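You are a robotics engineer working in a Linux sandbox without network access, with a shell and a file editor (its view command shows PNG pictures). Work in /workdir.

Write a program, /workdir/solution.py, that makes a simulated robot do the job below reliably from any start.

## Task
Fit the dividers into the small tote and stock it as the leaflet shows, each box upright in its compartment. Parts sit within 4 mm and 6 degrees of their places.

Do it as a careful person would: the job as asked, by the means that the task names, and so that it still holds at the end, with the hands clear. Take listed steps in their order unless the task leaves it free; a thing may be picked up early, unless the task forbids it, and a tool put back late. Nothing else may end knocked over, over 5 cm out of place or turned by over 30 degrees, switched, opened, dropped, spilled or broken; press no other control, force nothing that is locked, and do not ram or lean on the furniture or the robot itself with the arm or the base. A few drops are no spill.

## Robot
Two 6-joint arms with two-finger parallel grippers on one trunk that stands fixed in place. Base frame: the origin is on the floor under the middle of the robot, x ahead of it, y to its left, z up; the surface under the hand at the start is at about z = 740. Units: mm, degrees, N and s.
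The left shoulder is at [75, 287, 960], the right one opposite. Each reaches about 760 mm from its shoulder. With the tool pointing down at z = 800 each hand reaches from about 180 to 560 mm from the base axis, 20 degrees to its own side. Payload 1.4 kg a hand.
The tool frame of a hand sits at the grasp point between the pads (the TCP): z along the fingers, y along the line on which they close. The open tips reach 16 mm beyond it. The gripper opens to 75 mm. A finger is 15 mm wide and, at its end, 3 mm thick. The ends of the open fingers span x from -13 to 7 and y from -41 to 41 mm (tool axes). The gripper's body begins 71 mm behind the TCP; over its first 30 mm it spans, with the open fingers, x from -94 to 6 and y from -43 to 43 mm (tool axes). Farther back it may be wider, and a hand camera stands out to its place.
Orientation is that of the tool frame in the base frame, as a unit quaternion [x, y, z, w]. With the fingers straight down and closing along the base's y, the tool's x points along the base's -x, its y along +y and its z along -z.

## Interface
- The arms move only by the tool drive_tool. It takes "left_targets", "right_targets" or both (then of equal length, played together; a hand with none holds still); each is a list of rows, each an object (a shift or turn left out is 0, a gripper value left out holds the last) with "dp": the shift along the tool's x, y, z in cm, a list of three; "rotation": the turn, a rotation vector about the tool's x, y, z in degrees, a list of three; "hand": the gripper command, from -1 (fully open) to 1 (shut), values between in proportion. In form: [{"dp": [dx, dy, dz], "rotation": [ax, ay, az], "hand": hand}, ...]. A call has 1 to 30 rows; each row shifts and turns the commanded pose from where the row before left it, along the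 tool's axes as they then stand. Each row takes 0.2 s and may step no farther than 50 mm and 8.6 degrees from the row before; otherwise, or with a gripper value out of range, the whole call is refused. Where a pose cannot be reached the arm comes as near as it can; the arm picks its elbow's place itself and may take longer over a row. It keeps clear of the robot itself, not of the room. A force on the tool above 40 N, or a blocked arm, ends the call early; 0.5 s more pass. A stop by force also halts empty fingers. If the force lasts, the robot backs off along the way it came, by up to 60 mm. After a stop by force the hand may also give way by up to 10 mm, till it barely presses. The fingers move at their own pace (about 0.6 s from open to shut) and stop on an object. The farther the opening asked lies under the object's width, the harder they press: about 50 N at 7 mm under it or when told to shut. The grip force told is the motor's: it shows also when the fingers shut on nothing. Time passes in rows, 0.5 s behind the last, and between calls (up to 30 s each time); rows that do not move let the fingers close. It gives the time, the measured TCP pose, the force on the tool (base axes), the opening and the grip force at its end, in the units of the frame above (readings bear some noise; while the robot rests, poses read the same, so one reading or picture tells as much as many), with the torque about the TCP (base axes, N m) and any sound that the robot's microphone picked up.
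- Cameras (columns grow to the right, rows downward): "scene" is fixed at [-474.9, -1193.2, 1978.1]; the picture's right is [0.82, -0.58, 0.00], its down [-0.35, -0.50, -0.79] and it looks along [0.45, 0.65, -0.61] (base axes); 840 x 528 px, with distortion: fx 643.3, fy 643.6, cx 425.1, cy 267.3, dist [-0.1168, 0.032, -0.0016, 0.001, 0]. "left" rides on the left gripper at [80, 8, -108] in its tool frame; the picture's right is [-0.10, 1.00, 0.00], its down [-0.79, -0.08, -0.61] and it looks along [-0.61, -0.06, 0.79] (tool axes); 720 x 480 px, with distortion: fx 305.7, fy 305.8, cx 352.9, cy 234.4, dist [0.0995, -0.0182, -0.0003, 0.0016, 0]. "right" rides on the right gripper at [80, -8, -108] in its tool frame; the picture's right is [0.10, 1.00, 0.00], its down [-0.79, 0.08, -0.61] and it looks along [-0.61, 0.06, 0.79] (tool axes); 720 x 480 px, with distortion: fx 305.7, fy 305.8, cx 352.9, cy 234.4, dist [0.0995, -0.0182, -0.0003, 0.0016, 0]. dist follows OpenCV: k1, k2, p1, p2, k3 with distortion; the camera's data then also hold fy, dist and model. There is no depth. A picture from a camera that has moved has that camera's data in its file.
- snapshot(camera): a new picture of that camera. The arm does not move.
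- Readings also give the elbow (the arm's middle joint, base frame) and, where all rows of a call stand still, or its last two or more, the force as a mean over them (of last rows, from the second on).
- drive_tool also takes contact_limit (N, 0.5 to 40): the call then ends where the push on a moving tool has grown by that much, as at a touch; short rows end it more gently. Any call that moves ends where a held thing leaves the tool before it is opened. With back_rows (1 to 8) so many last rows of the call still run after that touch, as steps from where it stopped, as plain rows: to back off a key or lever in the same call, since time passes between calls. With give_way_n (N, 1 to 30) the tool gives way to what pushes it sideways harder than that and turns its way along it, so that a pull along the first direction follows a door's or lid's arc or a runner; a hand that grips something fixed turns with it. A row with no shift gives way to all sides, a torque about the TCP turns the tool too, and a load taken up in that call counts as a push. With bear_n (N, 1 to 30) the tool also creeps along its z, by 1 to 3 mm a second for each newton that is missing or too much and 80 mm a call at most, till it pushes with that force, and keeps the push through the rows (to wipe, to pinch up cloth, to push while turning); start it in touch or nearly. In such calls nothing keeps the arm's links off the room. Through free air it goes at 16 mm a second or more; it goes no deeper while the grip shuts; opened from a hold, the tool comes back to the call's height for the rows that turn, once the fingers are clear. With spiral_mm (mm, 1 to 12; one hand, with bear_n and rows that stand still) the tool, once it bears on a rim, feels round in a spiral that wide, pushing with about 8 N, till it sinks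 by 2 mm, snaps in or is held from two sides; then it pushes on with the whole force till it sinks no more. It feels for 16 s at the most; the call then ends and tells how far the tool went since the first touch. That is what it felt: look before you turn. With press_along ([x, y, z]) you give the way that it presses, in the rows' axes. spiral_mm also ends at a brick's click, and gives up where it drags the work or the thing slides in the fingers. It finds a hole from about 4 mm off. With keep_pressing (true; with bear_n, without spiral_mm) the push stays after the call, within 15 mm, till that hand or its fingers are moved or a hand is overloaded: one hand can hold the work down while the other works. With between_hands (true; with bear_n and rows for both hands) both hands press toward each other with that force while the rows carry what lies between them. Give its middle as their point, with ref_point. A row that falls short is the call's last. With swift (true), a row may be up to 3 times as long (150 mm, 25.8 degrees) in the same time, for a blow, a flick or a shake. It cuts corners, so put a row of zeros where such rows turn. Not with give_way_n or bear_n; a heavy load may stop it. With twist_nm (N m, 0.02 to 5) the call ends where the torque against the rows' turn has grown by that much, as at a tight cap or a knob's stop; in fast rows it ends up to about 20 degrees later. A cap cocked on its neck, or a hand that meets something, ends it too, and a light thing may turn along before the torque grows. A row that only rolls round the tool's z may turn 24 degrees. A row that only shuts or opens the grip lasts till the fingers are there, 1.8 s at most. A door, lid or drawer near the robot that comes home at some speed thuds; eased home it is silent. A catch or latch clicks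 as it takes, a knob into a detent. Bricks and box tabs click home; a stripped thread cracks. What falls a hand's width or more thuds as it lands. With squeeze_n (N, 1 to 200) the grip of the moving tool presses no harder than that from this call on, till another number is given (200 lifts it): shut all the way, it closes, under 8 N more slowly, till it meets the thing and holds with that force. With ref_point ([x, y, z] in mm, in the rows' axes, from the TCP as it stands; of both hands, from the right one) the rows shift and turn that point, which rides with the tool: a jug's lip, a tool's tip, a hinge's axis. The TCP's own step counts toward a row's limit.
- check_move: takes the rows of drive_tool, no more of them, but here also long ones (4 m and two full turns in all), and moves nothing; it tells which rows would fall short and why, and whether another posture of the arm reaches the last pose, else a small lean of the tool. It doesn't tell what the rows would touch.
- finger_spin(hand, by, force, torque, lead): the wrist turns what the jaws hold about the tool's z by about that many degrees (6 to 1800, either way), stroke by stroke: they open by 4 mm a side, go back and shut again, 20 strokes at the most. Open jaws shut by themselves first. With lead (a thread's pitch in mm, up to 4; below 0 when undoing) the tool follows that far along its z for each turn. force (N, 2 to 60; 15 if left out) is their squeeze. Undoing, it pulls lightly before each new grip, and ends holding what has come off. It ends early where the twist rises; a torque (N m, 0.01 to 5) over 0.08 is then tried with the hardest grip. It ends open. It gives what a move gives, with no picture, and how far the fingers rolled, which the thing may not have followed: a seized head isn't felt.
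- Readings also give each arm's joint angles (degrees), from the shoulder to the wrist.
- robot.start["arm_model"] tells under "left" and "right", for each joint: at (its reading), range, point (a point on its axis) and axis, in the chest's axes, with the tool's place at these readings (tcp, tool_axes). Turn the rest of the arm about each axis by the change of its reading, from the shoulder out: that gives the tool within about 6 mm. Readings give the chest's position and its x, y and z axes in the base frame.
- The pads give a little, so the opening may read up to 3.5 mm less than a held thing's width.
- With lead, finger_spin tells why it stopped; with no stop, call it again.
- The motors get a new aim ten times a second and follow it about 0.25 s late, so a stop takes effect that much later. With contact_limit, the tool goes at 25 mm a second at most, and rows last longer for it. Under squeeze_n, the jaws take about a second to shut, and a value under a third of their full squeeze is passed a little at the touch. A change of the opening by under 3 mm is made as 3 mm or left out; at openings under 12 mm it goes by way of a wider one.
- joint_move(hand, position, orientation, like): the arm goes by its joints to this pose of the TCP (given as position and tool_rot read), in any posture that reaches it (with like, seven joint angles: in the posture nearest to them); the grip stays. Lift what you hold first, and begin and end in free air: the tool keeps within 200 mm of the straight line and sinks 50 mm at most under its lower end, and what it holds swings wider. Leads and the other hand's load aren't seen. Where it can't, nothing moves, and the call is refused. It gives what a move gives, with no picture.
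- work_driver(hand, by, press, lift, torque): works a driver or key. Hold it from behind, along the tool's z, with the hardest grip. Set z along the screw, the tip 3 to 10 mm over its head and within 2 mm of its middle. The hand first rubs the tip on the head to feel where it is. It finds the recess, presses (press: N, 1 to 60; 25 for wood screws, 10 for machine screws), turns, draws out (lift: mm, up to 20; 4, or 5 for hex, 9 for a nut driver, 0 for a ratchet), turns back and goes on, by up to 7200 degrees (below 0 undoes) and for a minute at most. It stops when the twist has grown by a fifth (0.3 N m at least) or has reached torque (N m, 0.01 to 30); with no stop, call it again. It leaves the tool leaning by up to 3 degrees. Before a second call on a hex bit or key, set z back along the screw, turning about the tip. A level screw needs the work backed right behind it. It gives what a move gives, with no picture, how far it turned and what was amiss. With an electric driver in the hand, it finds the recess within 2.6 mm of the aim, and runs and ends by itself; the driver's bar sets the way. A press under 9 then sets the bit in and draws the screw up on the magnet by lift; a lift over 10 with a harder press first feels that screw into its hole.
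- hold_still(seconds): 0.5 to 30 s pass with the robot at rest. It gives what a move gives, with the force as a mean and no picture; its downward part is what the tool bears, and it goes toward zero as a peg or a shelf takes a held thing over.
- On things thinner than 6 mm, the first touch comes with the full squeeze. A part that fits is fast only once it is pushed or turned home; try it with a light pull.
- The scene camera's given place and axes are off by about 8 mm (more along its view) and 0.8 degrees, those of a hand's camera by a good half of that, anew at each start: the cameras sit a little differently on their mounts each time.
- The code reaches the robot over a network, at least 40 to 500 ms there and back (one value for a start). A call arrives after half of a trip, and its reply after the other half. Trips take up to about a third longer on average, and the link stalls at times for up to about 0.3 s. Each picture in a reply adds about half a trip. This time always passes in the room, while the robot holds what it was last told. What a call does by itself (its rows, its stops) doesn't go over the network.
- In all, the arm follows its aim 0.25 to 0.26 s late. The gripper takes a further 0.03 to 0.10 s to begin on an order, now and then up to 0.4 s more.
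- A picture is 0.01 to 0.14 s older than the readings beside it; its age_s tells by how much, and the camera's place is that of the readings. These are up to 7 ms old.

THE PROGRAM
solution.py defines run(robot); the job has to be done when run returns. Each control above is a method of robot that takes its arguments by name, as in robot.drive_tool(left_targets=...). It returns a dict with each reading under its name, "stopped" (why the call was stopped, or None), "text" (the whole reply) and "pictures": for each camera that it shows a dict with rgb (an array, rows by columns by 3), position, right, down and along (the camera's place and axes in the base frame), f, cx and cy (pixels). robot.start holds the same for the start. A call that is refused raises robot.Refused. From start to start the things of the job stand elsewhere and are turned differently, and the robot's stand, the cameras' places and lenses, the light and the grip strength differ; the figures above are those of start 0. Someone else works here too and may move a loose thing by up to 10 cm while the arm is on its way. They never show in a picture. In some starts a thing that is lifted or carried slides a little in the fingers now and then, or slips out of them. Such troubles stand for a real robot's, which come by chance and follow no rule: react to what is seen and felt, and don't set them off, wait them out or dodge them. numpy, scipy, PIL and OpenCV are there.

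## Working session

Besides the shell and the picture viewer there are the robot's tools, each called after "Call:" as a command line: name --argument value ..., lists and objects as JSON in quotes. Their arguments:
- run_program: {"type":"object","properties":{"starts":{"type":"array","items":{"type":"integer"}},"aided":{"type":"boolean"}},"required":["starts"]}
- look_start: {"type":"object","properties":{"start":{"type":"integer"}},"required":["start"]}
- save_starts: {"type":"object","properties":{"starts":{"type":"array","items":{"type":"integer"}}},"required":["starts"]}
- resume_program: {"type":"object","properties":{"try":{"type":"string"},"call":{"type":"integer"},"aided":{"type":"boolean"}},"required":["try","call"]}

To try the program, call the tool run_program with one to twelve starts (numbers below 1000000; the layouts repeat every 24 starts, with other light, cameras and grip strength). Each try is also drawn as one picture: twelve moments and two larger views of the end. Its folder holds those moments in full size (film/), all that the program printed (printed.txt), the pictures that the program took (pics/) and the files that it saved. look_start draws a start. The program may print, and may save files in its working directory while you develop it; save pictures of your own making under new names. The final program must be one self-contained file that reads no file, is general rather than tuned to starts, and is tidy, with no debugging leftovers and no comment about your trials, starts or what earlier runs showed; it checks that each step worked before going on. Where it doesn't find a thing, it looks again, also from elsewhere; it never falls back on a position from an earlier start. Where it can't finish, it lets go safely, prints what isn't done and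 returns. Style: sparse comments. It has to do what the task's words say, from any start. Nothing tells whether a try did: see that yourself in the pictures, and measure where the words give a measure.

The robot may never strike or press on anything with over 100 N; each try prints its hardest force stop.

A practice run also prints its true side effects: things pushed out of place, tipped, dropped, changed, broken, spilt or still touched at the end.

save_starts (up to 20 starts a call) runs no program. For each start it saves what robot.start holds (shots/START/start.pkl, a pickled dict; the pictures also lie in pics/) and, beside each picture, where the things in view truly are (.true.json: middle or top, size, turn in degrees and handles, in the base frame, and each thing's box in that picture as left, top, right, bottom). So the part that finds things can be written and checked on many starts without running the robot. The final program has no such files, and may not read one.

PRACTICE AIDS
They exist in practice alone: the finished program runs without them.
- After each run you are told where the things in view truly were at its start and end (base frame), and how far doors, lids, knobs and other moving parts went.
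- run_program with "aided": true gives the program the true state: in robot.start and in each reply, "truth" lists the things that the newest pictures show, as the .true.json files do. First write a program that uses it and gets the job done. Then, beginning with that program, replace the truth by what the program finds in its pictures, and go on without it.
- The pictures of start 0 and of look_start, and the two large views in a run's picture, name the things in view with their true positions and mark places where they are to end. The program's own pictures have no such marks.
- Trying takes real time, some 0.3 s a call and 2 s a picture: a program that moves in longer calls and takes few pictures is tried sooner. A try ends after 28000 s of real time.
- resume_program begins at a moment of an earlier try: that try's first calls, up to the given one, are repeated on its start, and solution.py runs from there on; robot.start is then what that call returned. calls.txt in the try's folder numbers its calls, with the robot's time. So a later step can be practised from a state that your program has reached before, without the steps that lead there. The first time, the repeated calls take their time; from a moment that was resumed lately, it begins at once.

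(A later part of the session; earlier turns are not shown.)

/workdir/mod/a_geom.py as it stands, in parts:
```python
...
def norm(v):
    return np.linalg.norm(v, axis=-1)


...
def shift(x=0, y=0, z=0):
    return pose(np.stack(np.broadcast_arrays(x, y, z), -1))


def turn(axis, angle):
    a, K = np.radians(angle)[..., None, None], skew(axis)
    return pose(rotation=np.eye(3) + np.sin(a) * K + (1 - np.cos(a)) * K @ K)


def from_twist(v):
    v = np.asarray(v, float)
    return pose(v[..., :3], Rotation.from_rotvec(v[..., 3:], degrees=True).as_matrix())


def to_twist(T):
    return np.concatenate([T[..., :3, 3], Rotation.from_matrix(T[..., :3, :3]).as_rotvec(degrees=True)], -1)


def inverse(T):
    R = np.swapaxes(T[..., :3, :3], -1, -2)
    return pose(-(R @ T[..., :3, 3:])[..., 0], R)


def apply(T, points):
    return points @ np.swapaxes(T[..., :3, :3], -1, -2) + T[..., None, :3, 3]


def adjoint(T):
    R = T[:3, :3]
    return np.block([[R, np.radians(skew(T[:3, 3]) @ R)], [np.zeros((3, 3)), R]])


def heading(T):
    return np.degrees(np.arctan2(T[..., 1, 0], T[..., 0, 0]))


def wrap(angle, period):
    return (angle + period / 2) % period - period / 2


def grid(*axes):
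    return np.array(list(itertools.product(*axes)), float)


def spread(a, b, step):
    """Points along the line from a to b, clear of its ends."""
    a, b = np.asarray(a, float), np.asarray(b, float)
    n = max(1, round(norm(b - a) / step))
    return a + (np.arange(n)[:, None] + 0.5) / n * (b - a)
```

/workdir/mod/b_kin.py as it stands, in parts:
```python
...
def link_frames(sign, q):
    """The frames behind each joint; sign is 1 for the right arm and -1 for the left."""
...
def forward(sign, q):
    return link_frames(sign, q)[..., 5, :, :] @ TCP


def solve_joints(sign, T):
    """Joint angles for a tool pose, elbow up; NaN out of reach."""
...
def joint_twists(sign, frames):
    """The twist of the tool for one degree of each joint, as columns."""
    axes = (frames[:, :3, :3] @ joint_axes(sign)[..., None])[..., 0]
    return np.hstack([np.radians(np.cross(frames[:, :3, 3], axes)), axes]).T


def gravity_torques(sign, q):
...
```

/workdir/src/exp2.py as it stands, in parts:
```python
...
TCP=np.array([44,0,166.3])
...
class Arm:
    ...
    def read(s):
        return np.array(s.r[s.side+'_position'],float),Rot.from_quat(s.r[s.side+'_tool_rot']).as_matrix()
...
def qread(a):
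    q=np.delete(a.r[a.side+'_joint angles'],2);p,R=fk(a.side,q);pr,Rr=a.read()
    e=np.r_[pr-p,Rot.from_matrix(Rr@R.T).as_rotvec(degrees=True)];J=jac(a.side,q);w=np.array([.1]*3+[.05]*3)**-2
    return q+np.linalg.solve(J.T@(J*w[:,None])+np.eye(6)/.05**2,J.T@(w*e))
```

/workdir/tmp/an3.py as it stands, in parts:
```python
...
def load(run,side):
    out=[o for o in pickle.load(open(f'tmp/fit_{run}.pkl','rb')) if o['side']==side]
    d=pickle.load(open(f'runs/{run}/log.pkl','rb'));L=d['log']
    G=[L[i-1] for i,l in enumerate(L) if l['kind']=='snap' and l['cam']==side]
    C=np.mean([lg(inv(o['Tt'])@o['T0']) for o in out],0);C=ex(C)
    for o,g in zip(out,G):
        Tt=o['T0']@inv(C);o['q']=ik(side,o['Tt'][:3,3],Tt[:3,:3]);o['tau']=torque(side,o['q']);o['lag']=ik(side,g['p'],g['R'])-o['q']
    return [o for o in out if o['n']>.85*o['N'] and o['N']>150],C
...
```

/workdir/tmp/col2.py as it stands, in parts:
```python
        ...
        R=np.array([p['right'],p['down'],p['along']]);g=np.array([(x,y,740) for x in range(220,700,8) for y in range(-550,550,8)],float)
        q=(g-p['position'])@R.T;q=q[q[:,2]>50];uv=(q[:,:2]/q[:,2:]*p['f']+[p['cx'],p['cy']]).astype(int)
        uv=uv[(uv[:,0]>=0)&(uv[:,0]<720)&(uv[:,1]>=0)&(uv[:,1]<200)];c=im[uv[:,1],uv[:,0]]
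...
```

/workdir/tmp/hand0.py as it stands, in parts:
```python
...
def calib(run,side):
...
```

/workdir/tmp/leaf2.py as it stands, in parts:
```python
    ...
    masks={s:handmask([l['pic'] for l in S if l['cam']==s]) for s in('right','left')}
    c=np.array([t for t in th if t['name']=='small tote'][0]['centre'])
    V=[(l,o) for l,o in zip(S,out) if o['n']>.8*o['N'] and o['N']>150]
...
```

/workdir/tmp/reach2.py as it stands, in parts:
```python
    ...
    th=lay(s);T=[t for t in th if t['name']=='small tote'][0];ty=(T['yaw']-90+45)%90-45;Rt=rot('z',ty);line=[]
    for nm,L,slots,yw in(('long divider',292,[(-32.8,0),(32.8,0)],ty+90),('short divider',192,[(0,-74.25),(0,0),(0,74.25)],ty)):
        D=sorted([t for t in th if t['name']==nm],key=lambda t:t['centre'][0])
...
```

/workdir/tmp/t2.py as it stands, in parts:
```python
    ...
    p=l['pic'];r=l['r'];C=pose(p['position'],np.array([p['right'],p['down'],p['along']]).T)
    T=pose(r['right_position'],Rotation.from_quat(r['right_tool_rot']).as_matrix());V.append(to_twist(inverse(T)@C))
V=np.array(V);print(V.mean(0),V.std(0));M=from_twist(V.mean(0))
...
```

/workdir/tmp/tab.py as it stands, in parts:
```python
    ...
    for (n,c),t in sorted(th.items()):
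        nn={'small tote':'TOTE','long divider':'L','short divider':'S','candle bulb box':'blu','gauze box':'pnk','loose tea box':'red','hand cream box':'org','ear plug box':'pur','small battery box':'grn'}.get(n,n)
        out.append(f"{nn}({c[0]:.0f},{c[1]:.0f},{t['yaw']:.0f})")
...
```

View /workdir/tmp/a.png

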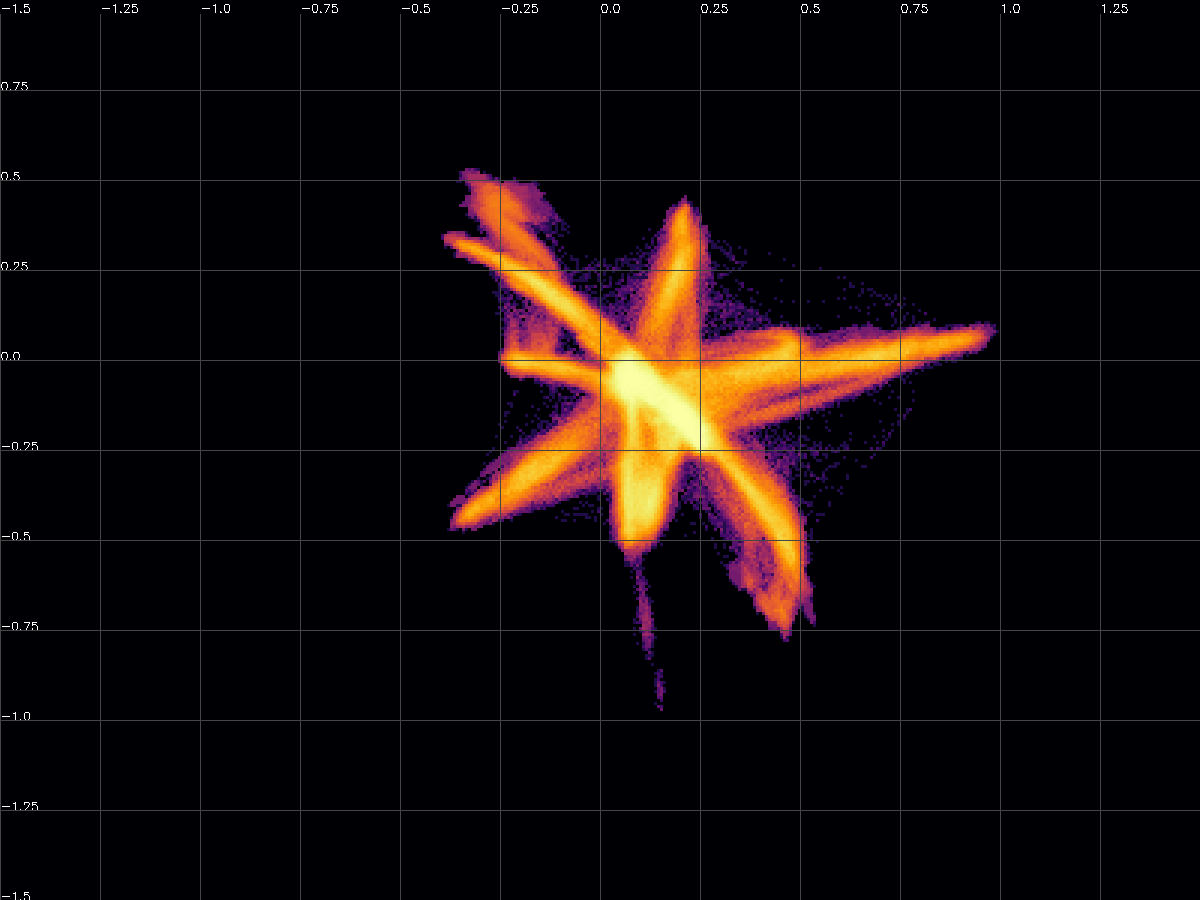

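```bash
cd /workdir/mod && cat > c_shapes.py <<'E'
# ---------------------------------------------------------------- shapes

TABLE = 740
WORK_AREA = np.array([[110, -780], [920, 700]])


class Shape:
    """Solids that block and hide, edge points to fit, and skin points whose tint tells the kind."""

    def __init__(self, size, tint, edges, skin, solids=None):
        self.half = np.array(size, float) / 2
        self.tint = tint
        self.solids = solids or [(np.eye(4), self.half)]
        rows = [(p, (b - a) / norm(b - a), n, m) for a, b, n, m in edges for p in spread(a, b, 5)]
        self.points, self.directions, *self.normals = np.array(rows).reshape(-1, 4, 3).transpose(1, 0, 2)
        self.skin, self.skin_normals = np.array(skin, float).reshape(-1, 2, 3).transpose(1, 0, 2)
        self.corners = np.vstack([apply(T, half * CORNERS) for T, half in self.solids])


CORNERS = grid((-1, 1), (-1, 1), (-1, 1))


def block_edges(size):
    half = np.array(size) / 2
    return [((s * u + t * v - w) * half, (s * u + t * v + w) * half, s * u, t * v)
            for u, v, w in ((X, Y, Z), (Y, Z, X), (Z, X, Y)) for s in (-1, 1) for t in (-1, 1)]


def outline(T, width, depth):
    ring = apply(T, np.array([[-1, -1, 0], [1, -1, 0], [1, 1, 0], [-1, 1, 0]]) * [width / 2, depth / 2, 0])
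    return [(ring[k - 1], ring[k], T[:3, 2], T[:3, 2]) for k in range(4)]


def box_shape(tint, height):
    size = np.array([52, 52, height])
    skin = [((s * w + a * u + b * v) * size / 2, s * w)
            for u, v, w in ((X, Y, Z), (Y, Z, X), (Z, X, Y)) for s in (-1, 1)
            for a, b in grid(*[np.linspace(-0.8, 0.8, 4)] * 2)]
    return Shape(size, tint, block_edges(size), skin)


def divider_shape(tint, length):
    size = (length, 3, 60)
    return Shape(size, tint, block_edges(size),
                 [(p, Z) for p in spread((-length / 2, 0, 30), (length / 2, 0, 30), 7)])


def tote_shape():
    walls = [(shift(x=s * 101), np.array([4, 155, 35])) for s in (-1, 1)]
    walls += [(shift(y=s * 151), np.array([105, 4, 35])) for s in (-1, 1)]
    rim = outline(shift(z=35), 210, 310) + outline(shift(z=35), 194, 294)
    skin = [((x, y, 35), Z) for x, y in grid(np.linspace(-85, 85, 5), np.linspace(-135, 135, 7))]
    return Shape((210, 310, 70), "grey", rim, skin, walls)


def leaflet_shape():
    face = shift(z=-128) @ turn(Y, -60) @ shift(x=154.5)
    prop = shift(x=190, z=-128) @ turn(Y, -120) @ shift(x=95)
    skin = [(p, face[:3, 2]) for p in apply(face, grid(np.linspace(-140, 140, 7), np.linspace(-200, 200, 9), [0]))]
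    solids = [(face @ shift(z=-2), np.array([150.5, 211, 2])), (prop, np.array([95, 211, 2]))]
    return Shape((300, 422, 256), "white", outline(face, 301, 422), skin, solids)


BOXES = {"blue": 96, "pink": 94, "red": 92, "orange": 88, "purple": 86, "green": 84}
SHAPES = {colour: box_shape("rose" if colour in ("pink", "red") else colour, height)
          for colour, height in BOXES.items()}
SHAPES.update({"tote": tote_shape(), "leaflet": leaflet_shape(),
               "long": divider_shape("yellow", 292), "short": divider_shape("streak", 192)})

# The leaflet's plan in the tote's frame (x away from the robot, y to its left), in its order of steps.
FLOOR = -32
ROWS = [(65.7, ("blue", "blue", "pink", "red")),
        (0, ("orange", "purple", None, "red")),
        (-65.7, ("orange", "purple", "green", "green"))]
STEPS = [[("long", shift(x, 0, FLOOR + 30) @ turn(Z, 90)) for x in (32.8, -32.8)],
         [("short", shift(0, y, FLOOR + 30)) for y in (-74.25, 0, 74.25)]]
STEPS += [[(colour, shift(x, y, FLOOR + BOXES[colour] / 2))
           for colour, y in zip(colours, (111.4, 37.1, -37.1, -111.4)) if colour] for x, colours in ROWS]


def finger_points(opening, side):
    """Points on the skin of one finger, in the tool frame."""
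    levels = [(17, -4, 3), (9, -12, 5), (0, -21, 7), (-10, -31, 10), (-20, -41, 13),
              (-32, -53, 18), (-45, -75, 24), (-58, -94, 32)]
    return np.array([(x, side * (opening / 2 + y), z) for z, far, thick in levels
                     for x in np.linspace(7, far, 2 + (7 - far) // 14) for y in (0, thick)])


E
cat > d_view.py <<'E'
# ---------------------------------------------------------------- pictures

TABLE_TINT = np.array([128, 108, 90], np.float32)
TINTS = {"blue": (130, 155, 0.15), "purple": (50, 95, 0.13), "rose": (-14, 22, 0.2), "orange": (-66, -40, 0.42),
         "yellow": (-102, -68, 0.16), "green": (-152, -108, 0.15)}


class Lens:
    def __init__(self, picture):
        self.focal = np.array([picture["f"], picture.get("fy", picture["f"])])
        self.centre = np.array([picture["cx"] - 0.25, picture["cy"] - 0.4])
        self.dist = np.array(picture.get("dist", np.zeros(5)), float)
        self.size = np.array(picture["rgb"].shape[1::-1])

    def pixels(self, points):
        z = np.maximum(points[..., 2], 1.0)
        x, y = points[..., 0] / z, points[..., 1] / z
        r = np.minimum(x * x + y * y, 2.4)
        k1, k2, p1, p2 = self.dist[:4]
        gain = 1 + k1 * r + k2 * r * r + 2 * p1 * y + 2 * p2 * x
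        return np.stack([x * gain + p2 * r, y * gain + p1 * r], -1) * self.focal + self.centre

    def rays(self, pixels):
        K = np.array([[self.focal[0], 0, self.centre[0]], [0, self.focal[1], self.centre[1]], [0, 0, 1]])
        flat = cv2.undistortPoints(pixels.astype(float)[:, None], K, self.dist)[:, 0]
        return np.column_stack([flat, np.ones(len(flat))])

    def cover(self, parts, grow):
        """The part of the picture that these convex point sets take up."""
        mask = np.zeros(self.size[::-1], np.uint8)
        for part in parts:
            part = part[part[:, 2] > 0.2 * norm(part)]
            if len(part) > 2:
                cv2.fillConvexPoly(mask, cv2.convexHull(self.pixels(part).round().astype(np.int32)), 1)
        return cv2.dilate(mask, np.ones((2 * grow + 1,) * 2, np.uint8)) > 0

    def locate(self, points, covered):
        """Whole pixels (rows, columns) of points in the camera's frame, and which of them are in clear view."""
        uv = self.pixels(points)
        inside = (points[..., 2] > 20) & ((uv > 3) & (uv < self.size - 4)).all(-1)
        u, v = np.moveaxis(np.where(inside[..., None], uv + 0.5, 0).astype(int), -1, 0)
        return (v, u), inside & ~covered[v, u]


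def hidden(eye, points, solids):
    """Which points lie behind one of the solids."""
    behind = np.zeros(np.broadcast_shapes(np.shape(eye)[:-1] + (1,), points.shape[:-1]), bool)
    for T, half in solids:
        back = inverse(T)
        start = apply(back, eye[..., None, :])
        way = apply(back, points) - start + 1e-9
        a, b = (0.4 - half - start) / way, (half - 0.4 - start) / way
        enter, leave = np.minimum(a, b).max(-1), np.maximum(a, b).min(-1)
        behind |= (enter < leave) & (enter < 1) & (leave > 0)
    return behind


class View:
    """One picture, white-balanced on the table top, with its edges and tints."""

    def __init__(self, rgb, lens, covered, table_tint):
        self.lens, self.covered = lens, covered
        self.rgb = (rgb + 1.0).astype(np.float32) * (TABLE_TINT / table_tint).astype(np.float32)
        soft = cv2.GaussianBlur(self.rgb, (0, 0), 1.0)
        self.redness, blueness = np.log(soft[..., 0] / soft[..., 1]), np.log(soft[..., 2] / soft[..., 1])
        hue, chroma = np.degrees(np.arctan2(blueness, self.redness)), np.hypot(self.redness, blueness)
        self.tints = {name: (hue > a) & (hue < b) & (chroma > least) for name, (a, b, least) in TINTS.items()}
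        light = self.rgb.min(2)
        ridge = cv2.morphologyEx(light, cv2.MORPH_TOPHAT, np.ones((13, 13), np.uint8))
        streak = (ridge > 22) & (light > 125) & (chroma < 0.13)
        self.tints.update(grey=(chroma < 0.11) & (light > 55), white=(chroma < 0.16) & (light > 105),
                          streak=cv2.dilate(streak.astype(np.uint8), np.ones((3, 3), np.uint8)) > 0)
        dx, dy = (cv2.Sobel(soft, -1, *order) for order in ((1, 0), (0, 1)))
        edges = cv2.Canny(dx.astype(np.int16), dy.astype(np.int16), 20, 40, L2gradient=True) > 0
        across = np.degrees(np.arctan2(2 * (dx * dy).sum(2), (dx * dx - dy * dy).sum(2))) / 2
        self.distance = np.array([
            cv2.distanceTransform((~edges | (abs(wrap(across - k * 22.5, 180)) > 18)).astype(np.uint8), cv2.DIST_L2, 3)
            for k in range(8)])

    def edge_score(self, poses, shape, picks, tolerance):
        """How well the picked edge points lie on like edges, for each pose in the camera's frame."""
        points, eye = shape.points[picks], inverse(poses)[:, None, :3, 3]
        facing = np.any([((eye - points) * n[picks]).sum(-1) > 0 for n in shape.normals], 0)
        seen = apply(poses, points)
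        (v, u), clear = self.lens.locate(seen, self.covered)
        along = self.lens.pixels(apply(poses, points + shape.directions[picks])) - self.lens.pixels(seen)
        sector = np.round(np.arctan2(along[..., 0], -along[..., 1]) * 8 / np.pi).astype(int) % 8
        return ((0.6 - np.minimum(self.distance[sector, v, u] / tolerance, 1)) * (clear & facing)).sum(-1)

    def skin(self, poses, shape):
        """For each pose: which skin points are in view, and which show the shape's tint."""
        facing = ((inverse(poses)[..., None, :3, 3] - shape.skin) * shape.skin_normals).sum(-1) > 10
        at, clear = self.lens.locate(apply(poses, shape.skin), self.covered)
        return clear & facing, self.tints[shape.tint][at]

    def edge_offsets(self, T, points, directions, reach):
        """Pixels from each edge point to the picture's edge beside it, and their rates by the twist of T."""
        seen = apply(T, points)
        uv = self.lens.pixels(seen)
        rates = np.stack([self.lens.pixels(seen + 0.01 * axis) - uv for axis in T[:3, :3].T], -1) / 0.01
        along = (rates @ directions[..., None])[..., 0]
        along /= norm(along)[:, None] + 1e-9
        across = along[:, ::-1] * [1, -1]
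        steps = np.arange(-reach - 1, reach + 1.01, 0.5)
        profile = 0
        for k in (-1.5, 0, 1.5):
            xy = (uv[:, None] + steps[:, None] * across[:, None] + k * along[:, None]).astype(np.float32)
            profile += cv2.remap(self.rgb, xy, None, cv2.INTER_CUBIC, borderMode=cv2.BORDER_REPLICATE) / 3
        slope = norm(profile[:, 2:] - profile[:, :-2])
        before, here, after = slope[:, :-2], slope[:, 1:-1], slope[:, 2:]
        peak = (here > before) & (here >= after) & (here > 7)
        offsets = np.where(peak, steps[2:-2] + 0.25 * (before - after) / np.minimum(before - 2 * here + after, -1e-6), 99)
        best = np.argmax(peak * np.sqrt(here) / (1 + (3 * offsets / reach) ** 2), 1)
        rates = (across[:, None] @ rates)[:, 0]
        return offsets[np.arange(len(best)), best], np.hstack([rates, np.radians(np.cross(points, rates))])


def climb(score, guesses, sigma, tolerance, count):
    """Narrows a crowd of guesses down to the best, with an ever tighter tolerance in pixels."""
    for _ in range(5):
        best = guesses[np.argsort(-score(guesses, max(tolerance, 3)))[:count // 25]]
        guesses = best[RNG.integers(len(best), size=count)] + RNG.normal(size=(count, len(sigma))) * sigma
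        guesses[:len(best)] = best
        sigma, tolerance = sigma * 0.55, tolerance * 0.7
    return guesses[np.argmax(score(guesses, 3))]


E
```

```text
(no output)
```

```bash
cd /workdir/mod && python - <<'E'
s=open('c_shapes.py').read()
s=s.replace('''        self.points, self.directions, *self.normals = np.array(rows).reshape(-1, 4, 3).transpose(1, 0, 2)
''','''        self.edges = np.array(rows)  # point, direction and the normals of the two faces
''')
open('c_shapes.py','w').write(s)
s=open('d_view.py').read()
a=s.index('    def edge_score');b=s.index('    def skin')
s=s[:a]+'''    def edge_score(self, poses, edges, tolerance):
        """How well the edge points lie on like edges of the picture, for each pose in the camera's frame."""
        points, eye = edges[:, 0], inverse(poses)[:, :3, 3]
        facing = np.any([eye @ n.T > (points * n).sum(1) for n in (edges[:, 2], edges[:, 3])], 0)
        seen = apply(poses, points)
        uv = self.lens.pixels(seen)
        (v, u), clear = self.lens.locate(seen, self.covered, uv)
        along = self.lens.pixels(apply(poses, points + edges[:, 1])) - uv
        sector = np.round(np.arctan2(along[..., 0], -along[..., 1]) * 8 / np.pi).astype(int) % 8
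        return ((0.6 - np.minimum(self.distance[sector, v, u] / tolerance, 1)) * (clear & facing)).sum(-1)

'''+s[b:]
s=s.replace('''    def locate(self, points, covered):''','''    def locate(self, points, covered, uv=None):''').replace('''        uv = self.lens.pixels(points)
        inside''','''        XX''').replace('''        uv = self.pixels(points)
        inside''','''        uv = self.pixels(points) if uv is None else uv
        inside''')
s=s.replace('def edge_offsets(self, T, points, directions, reach):','def edge_offsets(self, T, edges, reach):').replace('''        seen = apply(T, points)
        uv = self.lens.pixels(seen)
        rates =''','''        points, directions = edges[:, 0], edges[:, 1]
        seen = apply(T, points)
        uv = self.lens.pixels(seen)
        rates =''')
open('d_view.py','w').write(s)
E
cat > e_model.py <<'E'
# ---------------------------------------------------------------- what is known of the arms and the things

ON_TABLE = (1, 1, 0, 0, 0, 1)
DRIFT = 0.15
PLAY = np.array([0.12, 0.04, 0.04, 0.05, 0.05, 0.05])


class Filter:
    """A Kalman filter over slots of six numbers each."""

    def __init__(self, slots):
        self.x, self.P = np.zeros(6 * slots), np.zeros((6 * slots, 6 * slots))
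        self.unused = [slice(6 * k, 6 * k + 6) for k in range(slots)]

    def take(self, sigma):
        slot = self.unused.pop()
        self.reset(slot, sigma)
        return slot

    def scale(self, slot, factor):
        self.x[slot] *= factor
        self.P[slot] *= factor
        self.P[:, slot] *= factor

    def loosen(self, slot, sigma):
        self.P[slot, slot] += np.diag(np.ones(6) * np.square(sigma))

    def reset(self, slot, sigma):
        self.scale(slot, 0)
        self.loosen(slot, sigma)


class Body:
    """A frame of uncertain pose, on the table or riding on a parent."""

    def __init__(self, state, parent, anchor, sigma):
        self.state, self.parent, self.anchor, self.slot = state, parent, anchor, state.take(sigma)

    def local(self):
        return self.anchor @ from_twist(self.state.x[self.slot])

    def pose(self):
        return self.parent.pose() @ self.local() if self.parent else self.local()

    def jacobian(self):
        J = self.parent.jacobian() if self.parent else np.zeros((6, len(self.state.x)))
        J[:, self.slot] += adjoint(self.pose())
        return J

    def attach(self, parent, anchor, sigma):
        self.parent, self.anchor = parent, anchor
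        self.state.reset(self.slot, sigma)

    def loosen(self, sigma):
        self.state.loosen(self.slot, sigma)


class Thing(Body):
    def __init__(self, state, kind, parent, anchor, sigma):
        super().__init__(state, parent, anchor, sigma)
        self.kind, self.shape = kind, SHAPES[kind]

    def solids(self, T=None):
        T = self.pose() if T is None else T
        return [(T @ local, half) for local, half in self.shape.solids]


def ball_row(link, a, b, radius):
    count = 1 + int(np.ceil(norm(np.subtract(b, a)) / radius))
    return [(link, *p, radius) for p in np.linspace(a, b, count)]


class Limb:
    """An arm's true pose as a function of its joint readings, and its camera."""

    def __init__(self, state, side, start):
        self.state, self.side, self.sign = state, side, 1 if side == "right" else -1
        self.offsets, self.drift, self.flex = (state.take(s) for s in ((1.5, 2, 2, 3, 3, 3), DRIFT, 0.3))
        self.stand = Body(state, None, shift(60, -300 * self.sign, 960), (6, 6, 5, 0.8, 1.2, 1.2))
        self.q = self.joints_read(start)
        self.opening = start[side + "_opening"]
        picture = start["pictures"][side]
        self.lens = Lens(picture)
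        self.camera = Body(state, self, inverse(forward(self.sign, self.q)) @ self.camera_read(picture),
                           (6, 6, 8, 0.7, 0.7, 0.7))
        self.table_tints = []
        self.held = None
        lens_y = -8 * self.sign
        rows = ball_row(1, (0, 0, 0), (0, 0, 264), 48) + ball_row(2, (-30, 0, 30), (-60, 0, 245), 44)
        rows += ball_row(3, (0, 0, 20), (0, 0, 74), 36) + ball_row(3, (-70, 0, 74), (0, 0, 74), 36)
        rows += ball_row(6, (-44, 0, -160), (-44, 0, -100), 32)
        for x in (-80, -55, -30, -6):
            rows += ball_row(6, (x, -34, -79), (x, 34, -79), 17)
        rows += ball_row(6, (0, lens_y, -122), (66, lens_y, -122), 8) + [(6, 88, lens_y, -121, 21)]
        self.links, self.balls = np.array(rows)[:, 0].astype(int), np.array(rows)[:, 1:]

    def joints_read(self, reply):
        """The joint readings, refined by the finer reading of the tool's pose."""
        q = np.delete(reply[self.side + "_joint angles"], 2)
        tool = pose(reply[self.side + "_position"], Rotation.from_quat(reply[self.side + "_tool_rot"]).as_matrix())
        T = forward(self.sign, q)
        J = adjoint(inverse(T)) @ joint_twists(self.sign, link_frames(self.sign, q))
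        weights = np.repeat([0.1, 0.06], 3) ** -2.0
        return q + np.linalg.solve(J.T * weights @ J + np.eye(6) / 0.05 ** 2,
                                   J.T * weights @ to_twist(inverse(T) @ tool))

    @staticmethod
    def camera_read(picture):
        axes = np.column_stack([picture["right"], picture["down"], picture["along"]])
        return pose(picture["position"], Rotation.from_matrix(axes).as_matrix())

    def moved_to(self, q):
        change = abs(q - self.q)
        kept = np.exp(-norm(change) / 40)
        self.state.scale(self.drift, kept)
        self.state.loosen(self.drift, np.hypot(DRIFT * np.sqrt(1 - kept ** 2), PLAY * np.minimum(change / 0.3, 1)))
        self.q = q

    def errors(self, q):
        x = self.state.x
        return x[self.offsets] + x[self.drift] + x[self.flex] * gravity_torques(self.sign, q)

    def footing(self):
        return self.stand.pose() @ inverse(self.stand.anchor)

    def frames(self, q):
        """The true frames of the links and, last, of the tool."""
        frames = self.footing() @ link_frames(self.sign, q + self.errors(q))
        return np.concatenate([frames, frames[..., 5:, :, :] @ TCP], -3)

    def pose(self, q=None):
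        return self.frames(self.q if q is None else q)[..., 6, :, :]

    def jacobian(self):
        J = self.stand.jacobian()
        J[:, self.offsets] = J[:, self.drift] = joint_twists(self.sign, self.frames(self.q)[:6])
        J[:, self.flex] = J[:, self.offsets] * gravity_torques(self.sign, self.q)
        return J

    def joints_for(self, T):
        """The readings at which the tool truly has this pose; NaN out of reach."""
        true = solve_joints(self.sign, inverse(self.footing()) @ T)
        return true - self.errors(true - self.state.x[self.offsets])

    def ball_centres(self, frames):
        return apply(frames[..., self.links, :, :], self.balls[:, None, :3])[..., 0, :]

    def outline(self, camera):
        """Convex point sets that make up the arm, for masking it in a picture of that camera."""
        frames = inverse(camera.pose()) @ self.frames(self.q)
        parts = [apply(frames[6], finger_points(self.opening, side)) for side in (-1, 1)]
        parts.append(apply(frames[6], grid(np.linspace(-94, 10, 4), np.linspace(-48, 48, 5), (-64, -90))))
        shell = grid(*[(-1, 0, 1)] * 3)
        shell /= np.maximum(norm(shell), 1)[:, None]
        return parts + [centre + radius * shell
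                        for link, centre, radius in zip(self.links, self.ball_centres(frames), self.balls[:, 3])
                        if camera is not self.camera or link < 3]


E
cat > f_world.py <<'E'
# ---------------------------------------------------------------- seeing

RESTS = {"long": 6, "short": 6}
COUNTS = {"tote": 1, "leaflet": 1, "long": 2, "short": 3,
          "blue": 2, "pink": 1, "red": 2, "orange": 2, "purple": 2, "green": 2}


def moved_edges(T, edges):
    return np.concatenate([apply(T, edges[:, :1]), edges[:, 1:] @ T[:3, :3].T], 1)


def thinned(rows, count):
    return rows[np.linspace(0, len(rows) - 1, min(count, len(rows))).astype(int)]


def gap(points, solids):
    """The distance from each point to the nearest of the solids."""
    nearest = np.full(points.shape[:-1], np.inf)
    for T, half in solids:
        beyond = abs(apply(inverse(T), points)) - half
        nearest = np.minimum(nearest, norm(np.maximum(beyond, 0)) + np.minimum(beyond.max(-1), 0))
    return nearest


class World:
    def __init__(self, state, arms):
        self.state, self.arms, self.things = state, arms, []

    def of_kind(self, kind):
        return [thing for thing in self.things if thing.kind == kind]

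    def forget(self, thing):
        self.things.remove(thing)
        self.state.reset(thing.slot, 0)
        self.state.unused.append(thing.slot)

    def solids(self, but=()):
        return [solid for thing in self.things if thing not in but for solid in thing.solids()]

    def see(self, arm, picture):
        """Corrects the arm and the things by one picture, and returns how well each thing in view agrees."""
        arm.moved_to(solve_joints(arm.sign, arm.camera_read(picture) @ inverse(arm.camera.anchor)))
        view = self.develop(arm, picture)
        for thing in self.things:
            if not thing.parent:
                thing.loosen(0.03 * np.array(ON_TABLE))
        agreement = self.track(arm, view, self.things)
        self.discover(arm, view, agreement)
        self.view = view
        return agreement

    def covered(self, arm):
        return arm.lens.cover([part for limb in self.arms for part in limb.outline(arm.camera)], 5)

    def develop(self, arm, picture):
        covered = self.covered(arm)
        spots = apply(inverse(arm.camera.pose()), grid(range(200, 620, 6), range(-560, 560, 6), [TABLE]))
        at, clear = arm.lens.locate(spots, covered)
        colours = picture["rgb"][at][clear] + 1.0
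        red, blue = np.log(colours[:, ::2] / colours[:, 1:2]).T
        colours = colours[(red > 0.04) & (red < 0.42) & (blue < -0.08) & (blue > -0.4) & (red - blue > 0.2)]
        if len(colours) > 300:
            arm.table_tints.append(np.median(colours, 0))
        return View(picture["rgb"], arm.lens, covered, np.median(arm.table_tints or [TABLE_TINT], 0))

    def in_sight(self, arm, view, things):
        """The edge points of each thing that nothing hides."""
        camera, solids, sights = arm.camera.pose(), self.solids(), {}
        for thing in things:
            points = apply(thing.pose(), thing.shape.edges[:, 0])
            seen = apply(inverse(camera), points)
            clear = view.lens.locate(seen, view.covered)[1] & (norm(seen) < 800)
            if clear.any():
                clear[clear] = ~hidden(camera[:3, 3], points[clear], solids)
            if clear.sum() >= 12:
                sights[thing] = thing.shape.edges[clear]
        return sights

    @staticmethod
    def relative(arm, thing):
        """A thing's pose in the camera's frame, and the rates of its twist by the state."""
        T = thing.pose()
        return inverse(arm.camera.pose()) @ T, adjoint(inverse(T)) @ (thing.jacobian() - arm.camera.jacobian())

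    def align(self, arm, view, sights):
        """Searches coarsely wherever the state is too uncertain for the fine fit to catch."""
        P = self.state.P.copy()
        relations = {thing: self.relative(arm, thing) for thing in sights}
        rates = {thing: view.edge_offsets(T, thinned(sights[thing], 20), 2)[1] @ J for thing, (T, J) in relations.items()}

        def blur(thing):
            return np.sqrt(np.mean(np.sum(rates[thing] @ P * rates[thing], 1)).clip(0))

        standing = [thing for thing in sights if thing.parent not in self.arms]
        for group in [standing] * (len(standing) > 1) + [[thing] for thing in sights]:
            lead = min(group, key=blur)
            if blur(lead) < 1.3 or sum(len(sights[thing]) for thing in group) < 20:
                continue
            T, J = self.relative(arm, lead)
            S = J @ P @ J.T + 1e-4 * np.eye(6)
            root = np.linalg.cholesky(S)
            edges = thinned(np.concatenate([moved_edges(inverse(lead.pose()) @ thing.pose(), sights[thing])
                                            for thing in group]), 140)
            count = int(np.clip(150 * blur(lead), 400, 3000))
            best = climb(lambda v, tolerance: (view.edge_score(T @ from_twist(v @ root.T), edges, tolerance)
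                                               - 0.1 * (v ** 2).sum(1)),
                         RNG.normal(size=(2 * count, 6)) * 1.3, np.full(6, 0.5), min(3 * blur(lead), 16), count)
            found, gain = T @ from_twist(root @ best), P @ J.T @ np.linalg.inv(S)
            for _ in range(2):
                self.state.x += gain @ to_twist(inverse(self.relative(arm, lead)[0]) @ found)
            P -= gain @ J @ P

    def track(self, arm, view, things, least=0.5, search=True):
        """An iterated Kalman update from those of the things whose edges agree with the picture."""
        state, prior = self.state, self.state.x.copy()
        if search:
            self.align(arm, view, self.in_sight(arm, view, things))
        sights = self.in_sight(arm, view, things)
        agreement = {}
        for reach in (5, 4, 3, 3, 2, 2):
            rates, weights, pulls = [], [], []
            for thing, edges in sights.items():
                T, J = self.relative(arm, thing)
                offsets, slopes = view.edge_offsets(T, edges, reach)
                agreement[thing] = np.mean(abs(offsets) < 0.45 * reach)
                if agreement[thing] > (least if reach == 2 else 0.4):
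                    w = (abs(offsets) < 50) / (1 + (3 * offsets / reach) ** 2) ** 2 * 150 / max(len(edges), 40)
                    rates.append(J)
                    weights.append(slopes.T * w @ slopes @ J)
                    pulls.append(slopes.T @ (w * offsets))
            if not rates:
                state.x[:] = prior
                return agreement
            J, HJ = np.vstack(rates), np.vstack(weights)
            gain = np.linalg.solve((np.eye(len(J)) + HJ @ state.P @ J.T).T, J @ state.P).T
            state.x[:] = prior + gain @ (np.concatenate(pulls) + HJ @ (state.x - prior))
        state.P -= gain @ HJ @ state.P
        state.P[:] = (state.P + state.P.T) / 2
        return agreement

    def guess(self, arm, view, kind, taken):
        """The likeliest pose on the table of a thing of this kind among the pixels not yet explained."""
        shape, camera = SHAPES[kind], arm.camera.pose()
        level = TABLE + RESTS.get(kind, 0) + shape.half[2]
        pixels = np.argwhere(view.tints[shape.tint] & ~taken & ~view.covered)[:, ::-1]
        if len(pixels) < 120:
            return None
        count = 3000
        rays = view.lens.rays(pixels[RNG.integers(len(pixels), size=count)]) @ camera[:3, :3].T
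        skin = shape.skin[shape.skin_normals[:, 2] > 0.1]
        skin = skin[RNG.integers(len(skin), size=count)]
        yaws = RNG.uniform(-90, 90, count) * (0.4 if kind in ("tote", "leaflet") else 1)
        ranges = (level + skin[:, 2] - camera[2, 3]) / np.minimum(rays[:, 2], -1e-3)
        spots = (camera[:3, 3] + rays * ranges[:, None] - apply(turn(Z, yaws), skin[:, None])[:, 0])[:, :2]
        near = ((spots > WORK_AREA[0]) & (spots < WORK_AREA[1])).all(1) & (ranges * norm(rays) < 700)
        if near.mean() * len(pixels) < 80:
            return None
        edges = thinned(shape.edges, 70)

        def poses(v):
            return shift(v[..., 0], v[..., 1], level) @ turn(Z, v[..., 2])

        def score(v, tolerance):
            T = inverse(camera) @ poses(v)
            shown, tinted = view.skin(T, shape)
            fresh = ~taken[view.lens.locate(apply(T, shape.skin), view.covered)[0]]
            return (view.edge_score(T, edges, tolerance)
                    + (shown * np.where(tinted & fresh, 0.5, -0.8)).sum(-1) * 40 / len(shape.skin))

        sigma = np.array([5, 5, 250 / shape.half.max()])
        best = climb(score, np.column_stack([spots, yaws])[near], sigma, 12, 500)
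        return poses(best) if score(best[None], 3)[0] > 4 else None

    def tinted(self, arm, view, thing):
        """How many of a thing's skin points are in view, and the share of them that has its tint."""
        T, camera = thing.pose(), arm.camera.pose()
        shown, tinted = view.skin(inverse(camera) @ T, thing.shape)
        shown &= ~hidden(camera[:3, 3], apply(T, thing.shape.skin), self.solids(but=[thing]))
        return shown.sum(), tinted[shown].sum() / max(shown.sum(), 1)

    def discover(self, arm, view, agreement):
        def extent(things):
            return view.lens.cover([apply(inverse(arm.camera.pose()) @ T, half * CORNERS)
                                    for thing in things for T, half in thing.solids()], 4)

        taken = extent([thing for thing, share in agreement.items() if share > 0.5])
        for kind in ("purple", "blue", "green", "orange", "red", "tote", "leaflet", "long", "short"):
            misses = 0
            while misses < 2 and (kind in BOXES or len(self.of_kind(kind)) < COUNTS[kind]) and self.state.unused:
                T = self.guess(arm, view, kind, taken)
                if T is None:
                    break
                if kind == "red":
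                    at, clear = view.lens.locate(apply(inverse(arm.camera.pose()) @ T, grid(range(-22, 23, 4), range(-22, 23, 4), [46])), view.covered)
                    redness = np.percentile(view.redness[at][clear], 70) if clear.sum() > 20 else None
                    name = "red" if (redness or 0) > 0.58 else "pink"
                    T = shift(z=(BOXES[name] - BOXES["red"]) / 2) @ T
                else:
                    name, redness = kind, 0
                before = self.state.x.copy(), self.state.P.copy()
                thing = Thing(self.state, name, None, T, (25, 25, 0.1, 0.05, 0.05, 10))
                self.things.append(thing)
                share = self.track(arm, view, [thing], 0.7, search=False).get(thing, 0)
                count, tint = self.tinted(arm, view, thing)
                edges = len(self.in_sight(arm, view, [thing]).get(thing, ()))
                ok = share > 0.7 and count >= 10 and tint > 0.5 and edges >= 40 and redness is not None
                self.notes.append((name, thing.pose()[:2, 3].round(), round(share, 2), count, round(tint, 2), edges, redness and round(float(redness), 2), ok))
                taken |= extent([thing])
                if ok:
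                    agreement[thing] = share
                else:
                    self.state.x[:], self.state.P[:] = before
                    self.forget(thing)
                    misses += 1


E
cd /workdir; cat > tmp/lib.py <<'E'
import glob,pickle,time,sys,json
exec(''.join(open(f).read() for f in sorted(glob.glob('/workdir/mod/[a-y]_*.py'))))
np.set_printoptions(precision=2,suppress=True,linewidth=220)
NAMES={'small tote':'tote','long divider':'long','short divider':'short','candle bulb box':'blue','gauze box':'pink','loose tea box':'red','hand cream box':'orange','ear plug box':'purple','small battery box':'green'}
def overlay(world,arm,view,ag,sc=1):
    im=np.clip(view.rgb,0,255).astype(np.uint8);im=cv2.resize(im,None,fx=sc,fy=sc,interpolation=cv2.INTER_CUBIC)
    cs,_=cv2.findContours(cv2.resize(view.covered.astype(np.uint8),None,fx=sc,fy=sc,interpolation=0),cv2.RETR_LIST,cv2.CHAIN_APPROX_NONE);cv2.drawContours(im,cs,-1,(255,0,255),1)
    for t,e in world.in_sight(arm,view,list(world.things)+[t for t in ag if t not in world.things and t.kind=='fingers']).items():
        T=inverse(arm.camera.pose())@t.pose();uv=view.lens.pixels(apply(T,e[:,0]));o=view.edge_offsets(T,e,2)[0]
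        for p,k in zip(uv,o): cv2.circle(im,tuple((((p+.5)*sc-.5)*16).round().astype(int)),12,(0,255,0) if abs(k)<.9 else (255,0,0),-1,cv2.LINE_AA,4)
        cv2.putText(im,f"{t.kind[:3]}{ag.get(t,-1):.2f}",tuple((uv.mean(0)*sc).astype(int)),0,.4,(255,255,0))
    return im
def montage(ims,cols,f='/workdir/tmp/a.png',sc=1):
    ims=[cv2.resize(i,None,fx=sc,fy=sc,interpolation=cv2.INTER_AREA) for i in ims]
    while len(ims)%cols: ims.append(ims[0]*0)
    cv2.imwrite(f,np.vstack([np.hstack(ims[i:i+cols]) for i in range(0,len(ims),cols)])[...,::-1])
def compare(world,truth):
    out=[];A=[];B=[]
    for t in world.things:
        c=[u for u in truth if NAMES.get(u['name'])==t.kind]
        T=t.pose()
        if not c: out.append((t.kind,T[:3,3].round().tolist()));continue
        u=min(c,key=lambda u:norm(T[:2,3]-u['centre'][:2]));out.append((t.kind,(T[:3,3]-u['centre']).round(1).tolist(),round(float(wrap(heading(T)-u['yaw'],90)),1)))
    return out
E
cat > tmp/t3.py <<'E'
exec(open('/workdir/tmp/lib.py').read())
d=pickle.load(open(f'runs/{sys.argv[1]}/log.pkl','rb'));S=[l for l in d['log'] if l['kind']=='snap' and l['cam']!='scene']
st=Filter(44);arms={s:Limb(st,s,d['start']) for s in('left','right')};w=World(st,list(arms.values()));ims=[]
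R=[l for l in S if l['cam']=='right'];L=[l for l in S if l['cam']=='left'];n=int(sys.argv[2])
for l in R[:n]+L[:n]:
    for s,a in arms.items(): a.moved_to(a.joints_read(l['r']));a.opening=l['r'][s+'_opening']
    a=arms[l['cam']];w.notes=[];t=time.time();ag=w.see(a,l['pic'])
    print(l['cam'],round(time.time()-t,1),' '.join(f'{k.kind[:3]}{v:.2f}' for k,v in ag.items()))
    for k in w.notes: print('     ',*k)
    ims.append(overlay(w,a,w.view,ag))
print(compare(w,d['start']['truth']))
montage(ims[:3]+ims[n:n+3],2)
E
OMP_NUM_THREADS=1 python tmp/t3.py 006_start5 6
```

```text
right 1.8 ora0.80 ora0.95 tot0.84 lea0.98 lon0.78 sho0.89 sho0.96
      orange [ 413. -183.] 0.8 48 0.67 108 0 True
      orange [ 509. -189.] 0.95 30 0.73 57 0 True
      tote [441.  58.] 0.84 25 0.96 336 0 True
      leaflet [648.  53.] 0.98 18 0.89 47 0 True
      long [275.   2.] 0.78 33 0.97 166 0 True
      long [237. -32.] 0.7 30 0.93 140 0 False
      short [440. 362.] 0.89 20 1.0 110 0 True
      short [476. 380.] 0.96 13 1.0 56 0 True
      short [534. 402.] 0.81 5 1.0 37 0 False
right 1.1 tot0.98 lea1.00 lon0.83 sho0.17 sho0.12 blu1.00 red0.77 lon0.95
      blue [246. 234.] 1.0 12 0.67 41 0 True
      red [ 248. -433.] 0.77 38 0.76 68 0.83 True
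      long [234.  -7.] 0.95 20 0.95 99 0 True
      short [445. 354.] 0.89 3 1.0 53 0 False
right 0.4 ora0.89 ora0.92 tot0.88 lea0.99 lon0.95 lon0.95 gre0.83
      green [ 626. -244.] 0.83 48 0.77 110 0 True
right 0.7 ora0.94 ora0.95 tot0.83 lea0.95 lon0.94 blu0.79 lon0.91 gre0.69 pur0.96
      purple [ 412. -325.] 0.96 19 0.79 46 0 True
      blue [ 305. -321.] 0.52 19 1.0 44 0 False
right 0.5 ora0.85 ora0.94 tot0.87 lea0.52 lon0.93 lon0.87 gre0.79
right 1.0 ora0.83 ora0.97 tot0.90 lea0.47 lon0.92 lon0.89 gre0.84
      short [731. -59.] 0.97 7 1.0 39 0 False
      short [ 680. -162.] 0.42 14 1.0 80 0 False
left 1.4 ora0.99 ora0.89 tot0.91 lon0.81 sho0.93 blu0.67 red0.76 lon0.76 gre0.91 pur0.86 pin0.94
      pink [ 601. -368.] 0.94 41 0.83 85 0.39 True
left 0.4 ora1.00 ora0.80 tot0.98 lea1.00 lon0.98 blu0.65 lon0.91 gre0.96 pur0.84 pin0.96
left 0.8 tot0.65 lea1.00 lon0.82 sho0.88 sho0.73 blu0.92 lon0.94 red0.98
      red [283. 372.] 0.98 20 0.85 43 0.66 True
      red [ 242. -338.] 0.65 25 0.88 55 0.6 False
      short [545. 378.] 0.7 26 1.0 103 0 False
left 0.4 tot0.97 lea1.00 lon0.98 sho0.69 sho0.59 blu0.96 lon0.93 sho0.98
      short [547. 370.] 0.98 11 1.0 59 0 True
left 0.6 ora1.00 ora0.90 tot0.70 lon0.87 sho0.67 blu1.00 lon0.97 pur0.78 red0.97
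left 0.6 ora0.98 ora0.90 tot0.61 lon0.82 sho0.74 blu0.99 lon0.96 pur0.94 red0.98
[('orange', [-7.7, -1.7, 0.1], -0.3), ('orange', [-6.7, -1.9, -0.0], 0.2), ('tote', [-7.3, -0.9, 0.0], -0.1), ('leaflet', [658.0, 26.0, 868.0]), ('long', [-7.4, -0.6, 0.1], 0.3), ('short', [-6.2, 2.5, 0.0], -0.3), ('short', [-4.5, 3.3, 0.0], -0.0), ('blue', [-6.5, 0.1, 0.0], 0.4), ('red', [-9.0, -4.1, -0.0], 0.7), ('long', [-7.9, -0.5, 0.0], 0.2), ('green', [-7.5, -3.7, -0.1], -0.4), ('purple', [-8.6, -2.4, -0.0], -0.5), ('pink', [-8.0, -3.7, -0.0], -0.1), ('red', [-6.2, 1.6, -0.1], -0.3), ('short', [-3.1, -0.2, 0.0], -0.9)]
```

View /workdir/tmp/a.png

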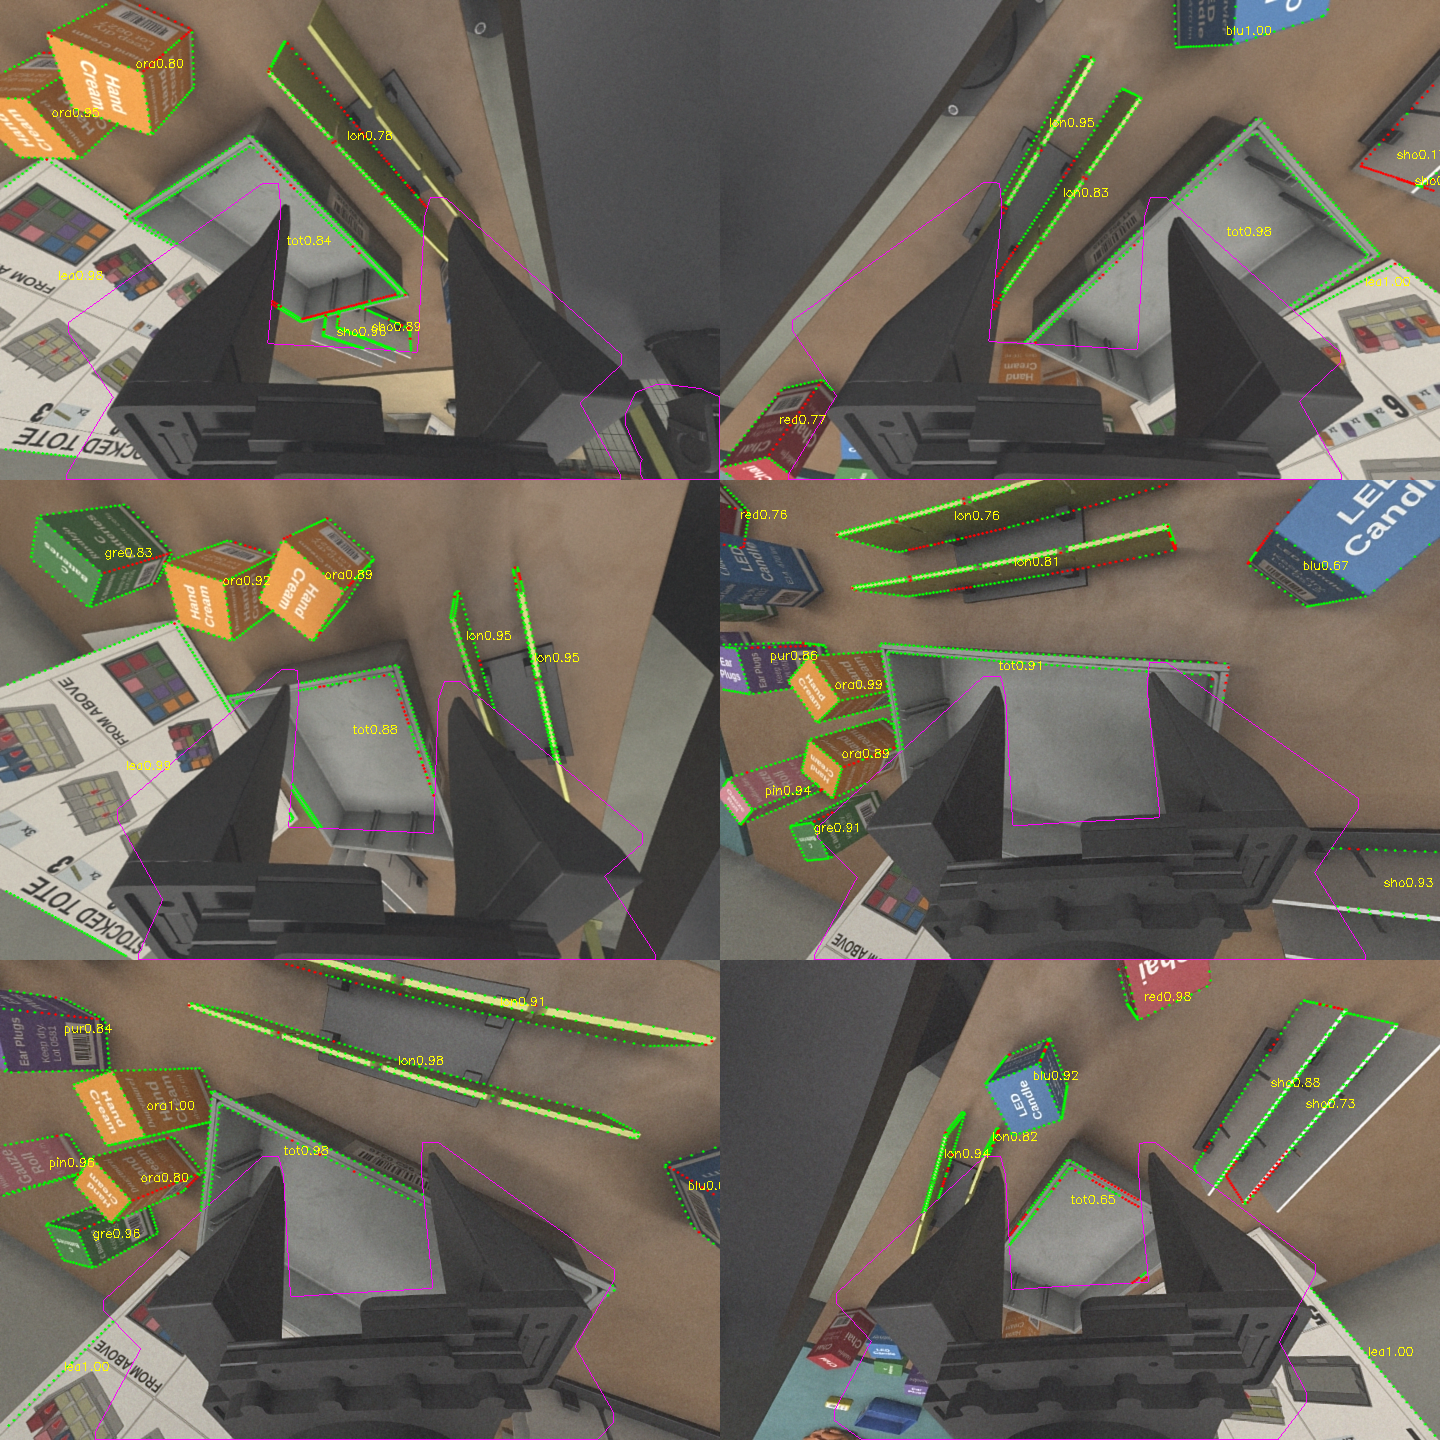

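```bash
cd /workdir; cat > tmp/fing.py <<'E'
import sys; sys.path.insert(0,'tmp')
from hand0 import *
out={};ims=[]
for run in ('006_start5','006_start7','006_start12'):
    d=pickle.load(open(f'runs/{run}/log.pkl','rb'))
    for side in('right','left'):
        f,C=calib(run,side);S=[l['pic'] for l in d['log'] if l['kind']=='snap' and l['cam']==side]
        im=np.mean([p['rgb'] for p in S],0);p={k:v for k,v in S[0].items() if k!='rgb'};p['cx']-=.25;p['cy']-=.4
        out[run,side]=(im,C,p);print(run,side,C[:3,3])
        ims.append((255*np.clip((im-25)/100,0,1)**.8).astype(np.uint8)[150:480,60:660])
pickle.dump(out,open('tmp/fing.pkl','wb'))
cv2.imwrite('tmp/a.png',cv2.resize(np.vstack([np.hstack(ims[i:i+2]) for i in(0,2)]),None,fx=1.4,fy=1.4,interpolation=cv2.INTER_CUBIC)[...,::-1])
E
python tmp/fing.py
```

```text
006_start5 right [  81.98  -16.75 -101.56]
006_start5 left [  85.39    8.02 -116.78]
006_start7 right [  67.16   -6.55 -101.29]
006_start7 left [  77.02   12.27 -109.66]
006_start12 right [  83.39  -10.55 -102.5 ]
006_start12 left [ 75.8    6.65 -98.22]
```

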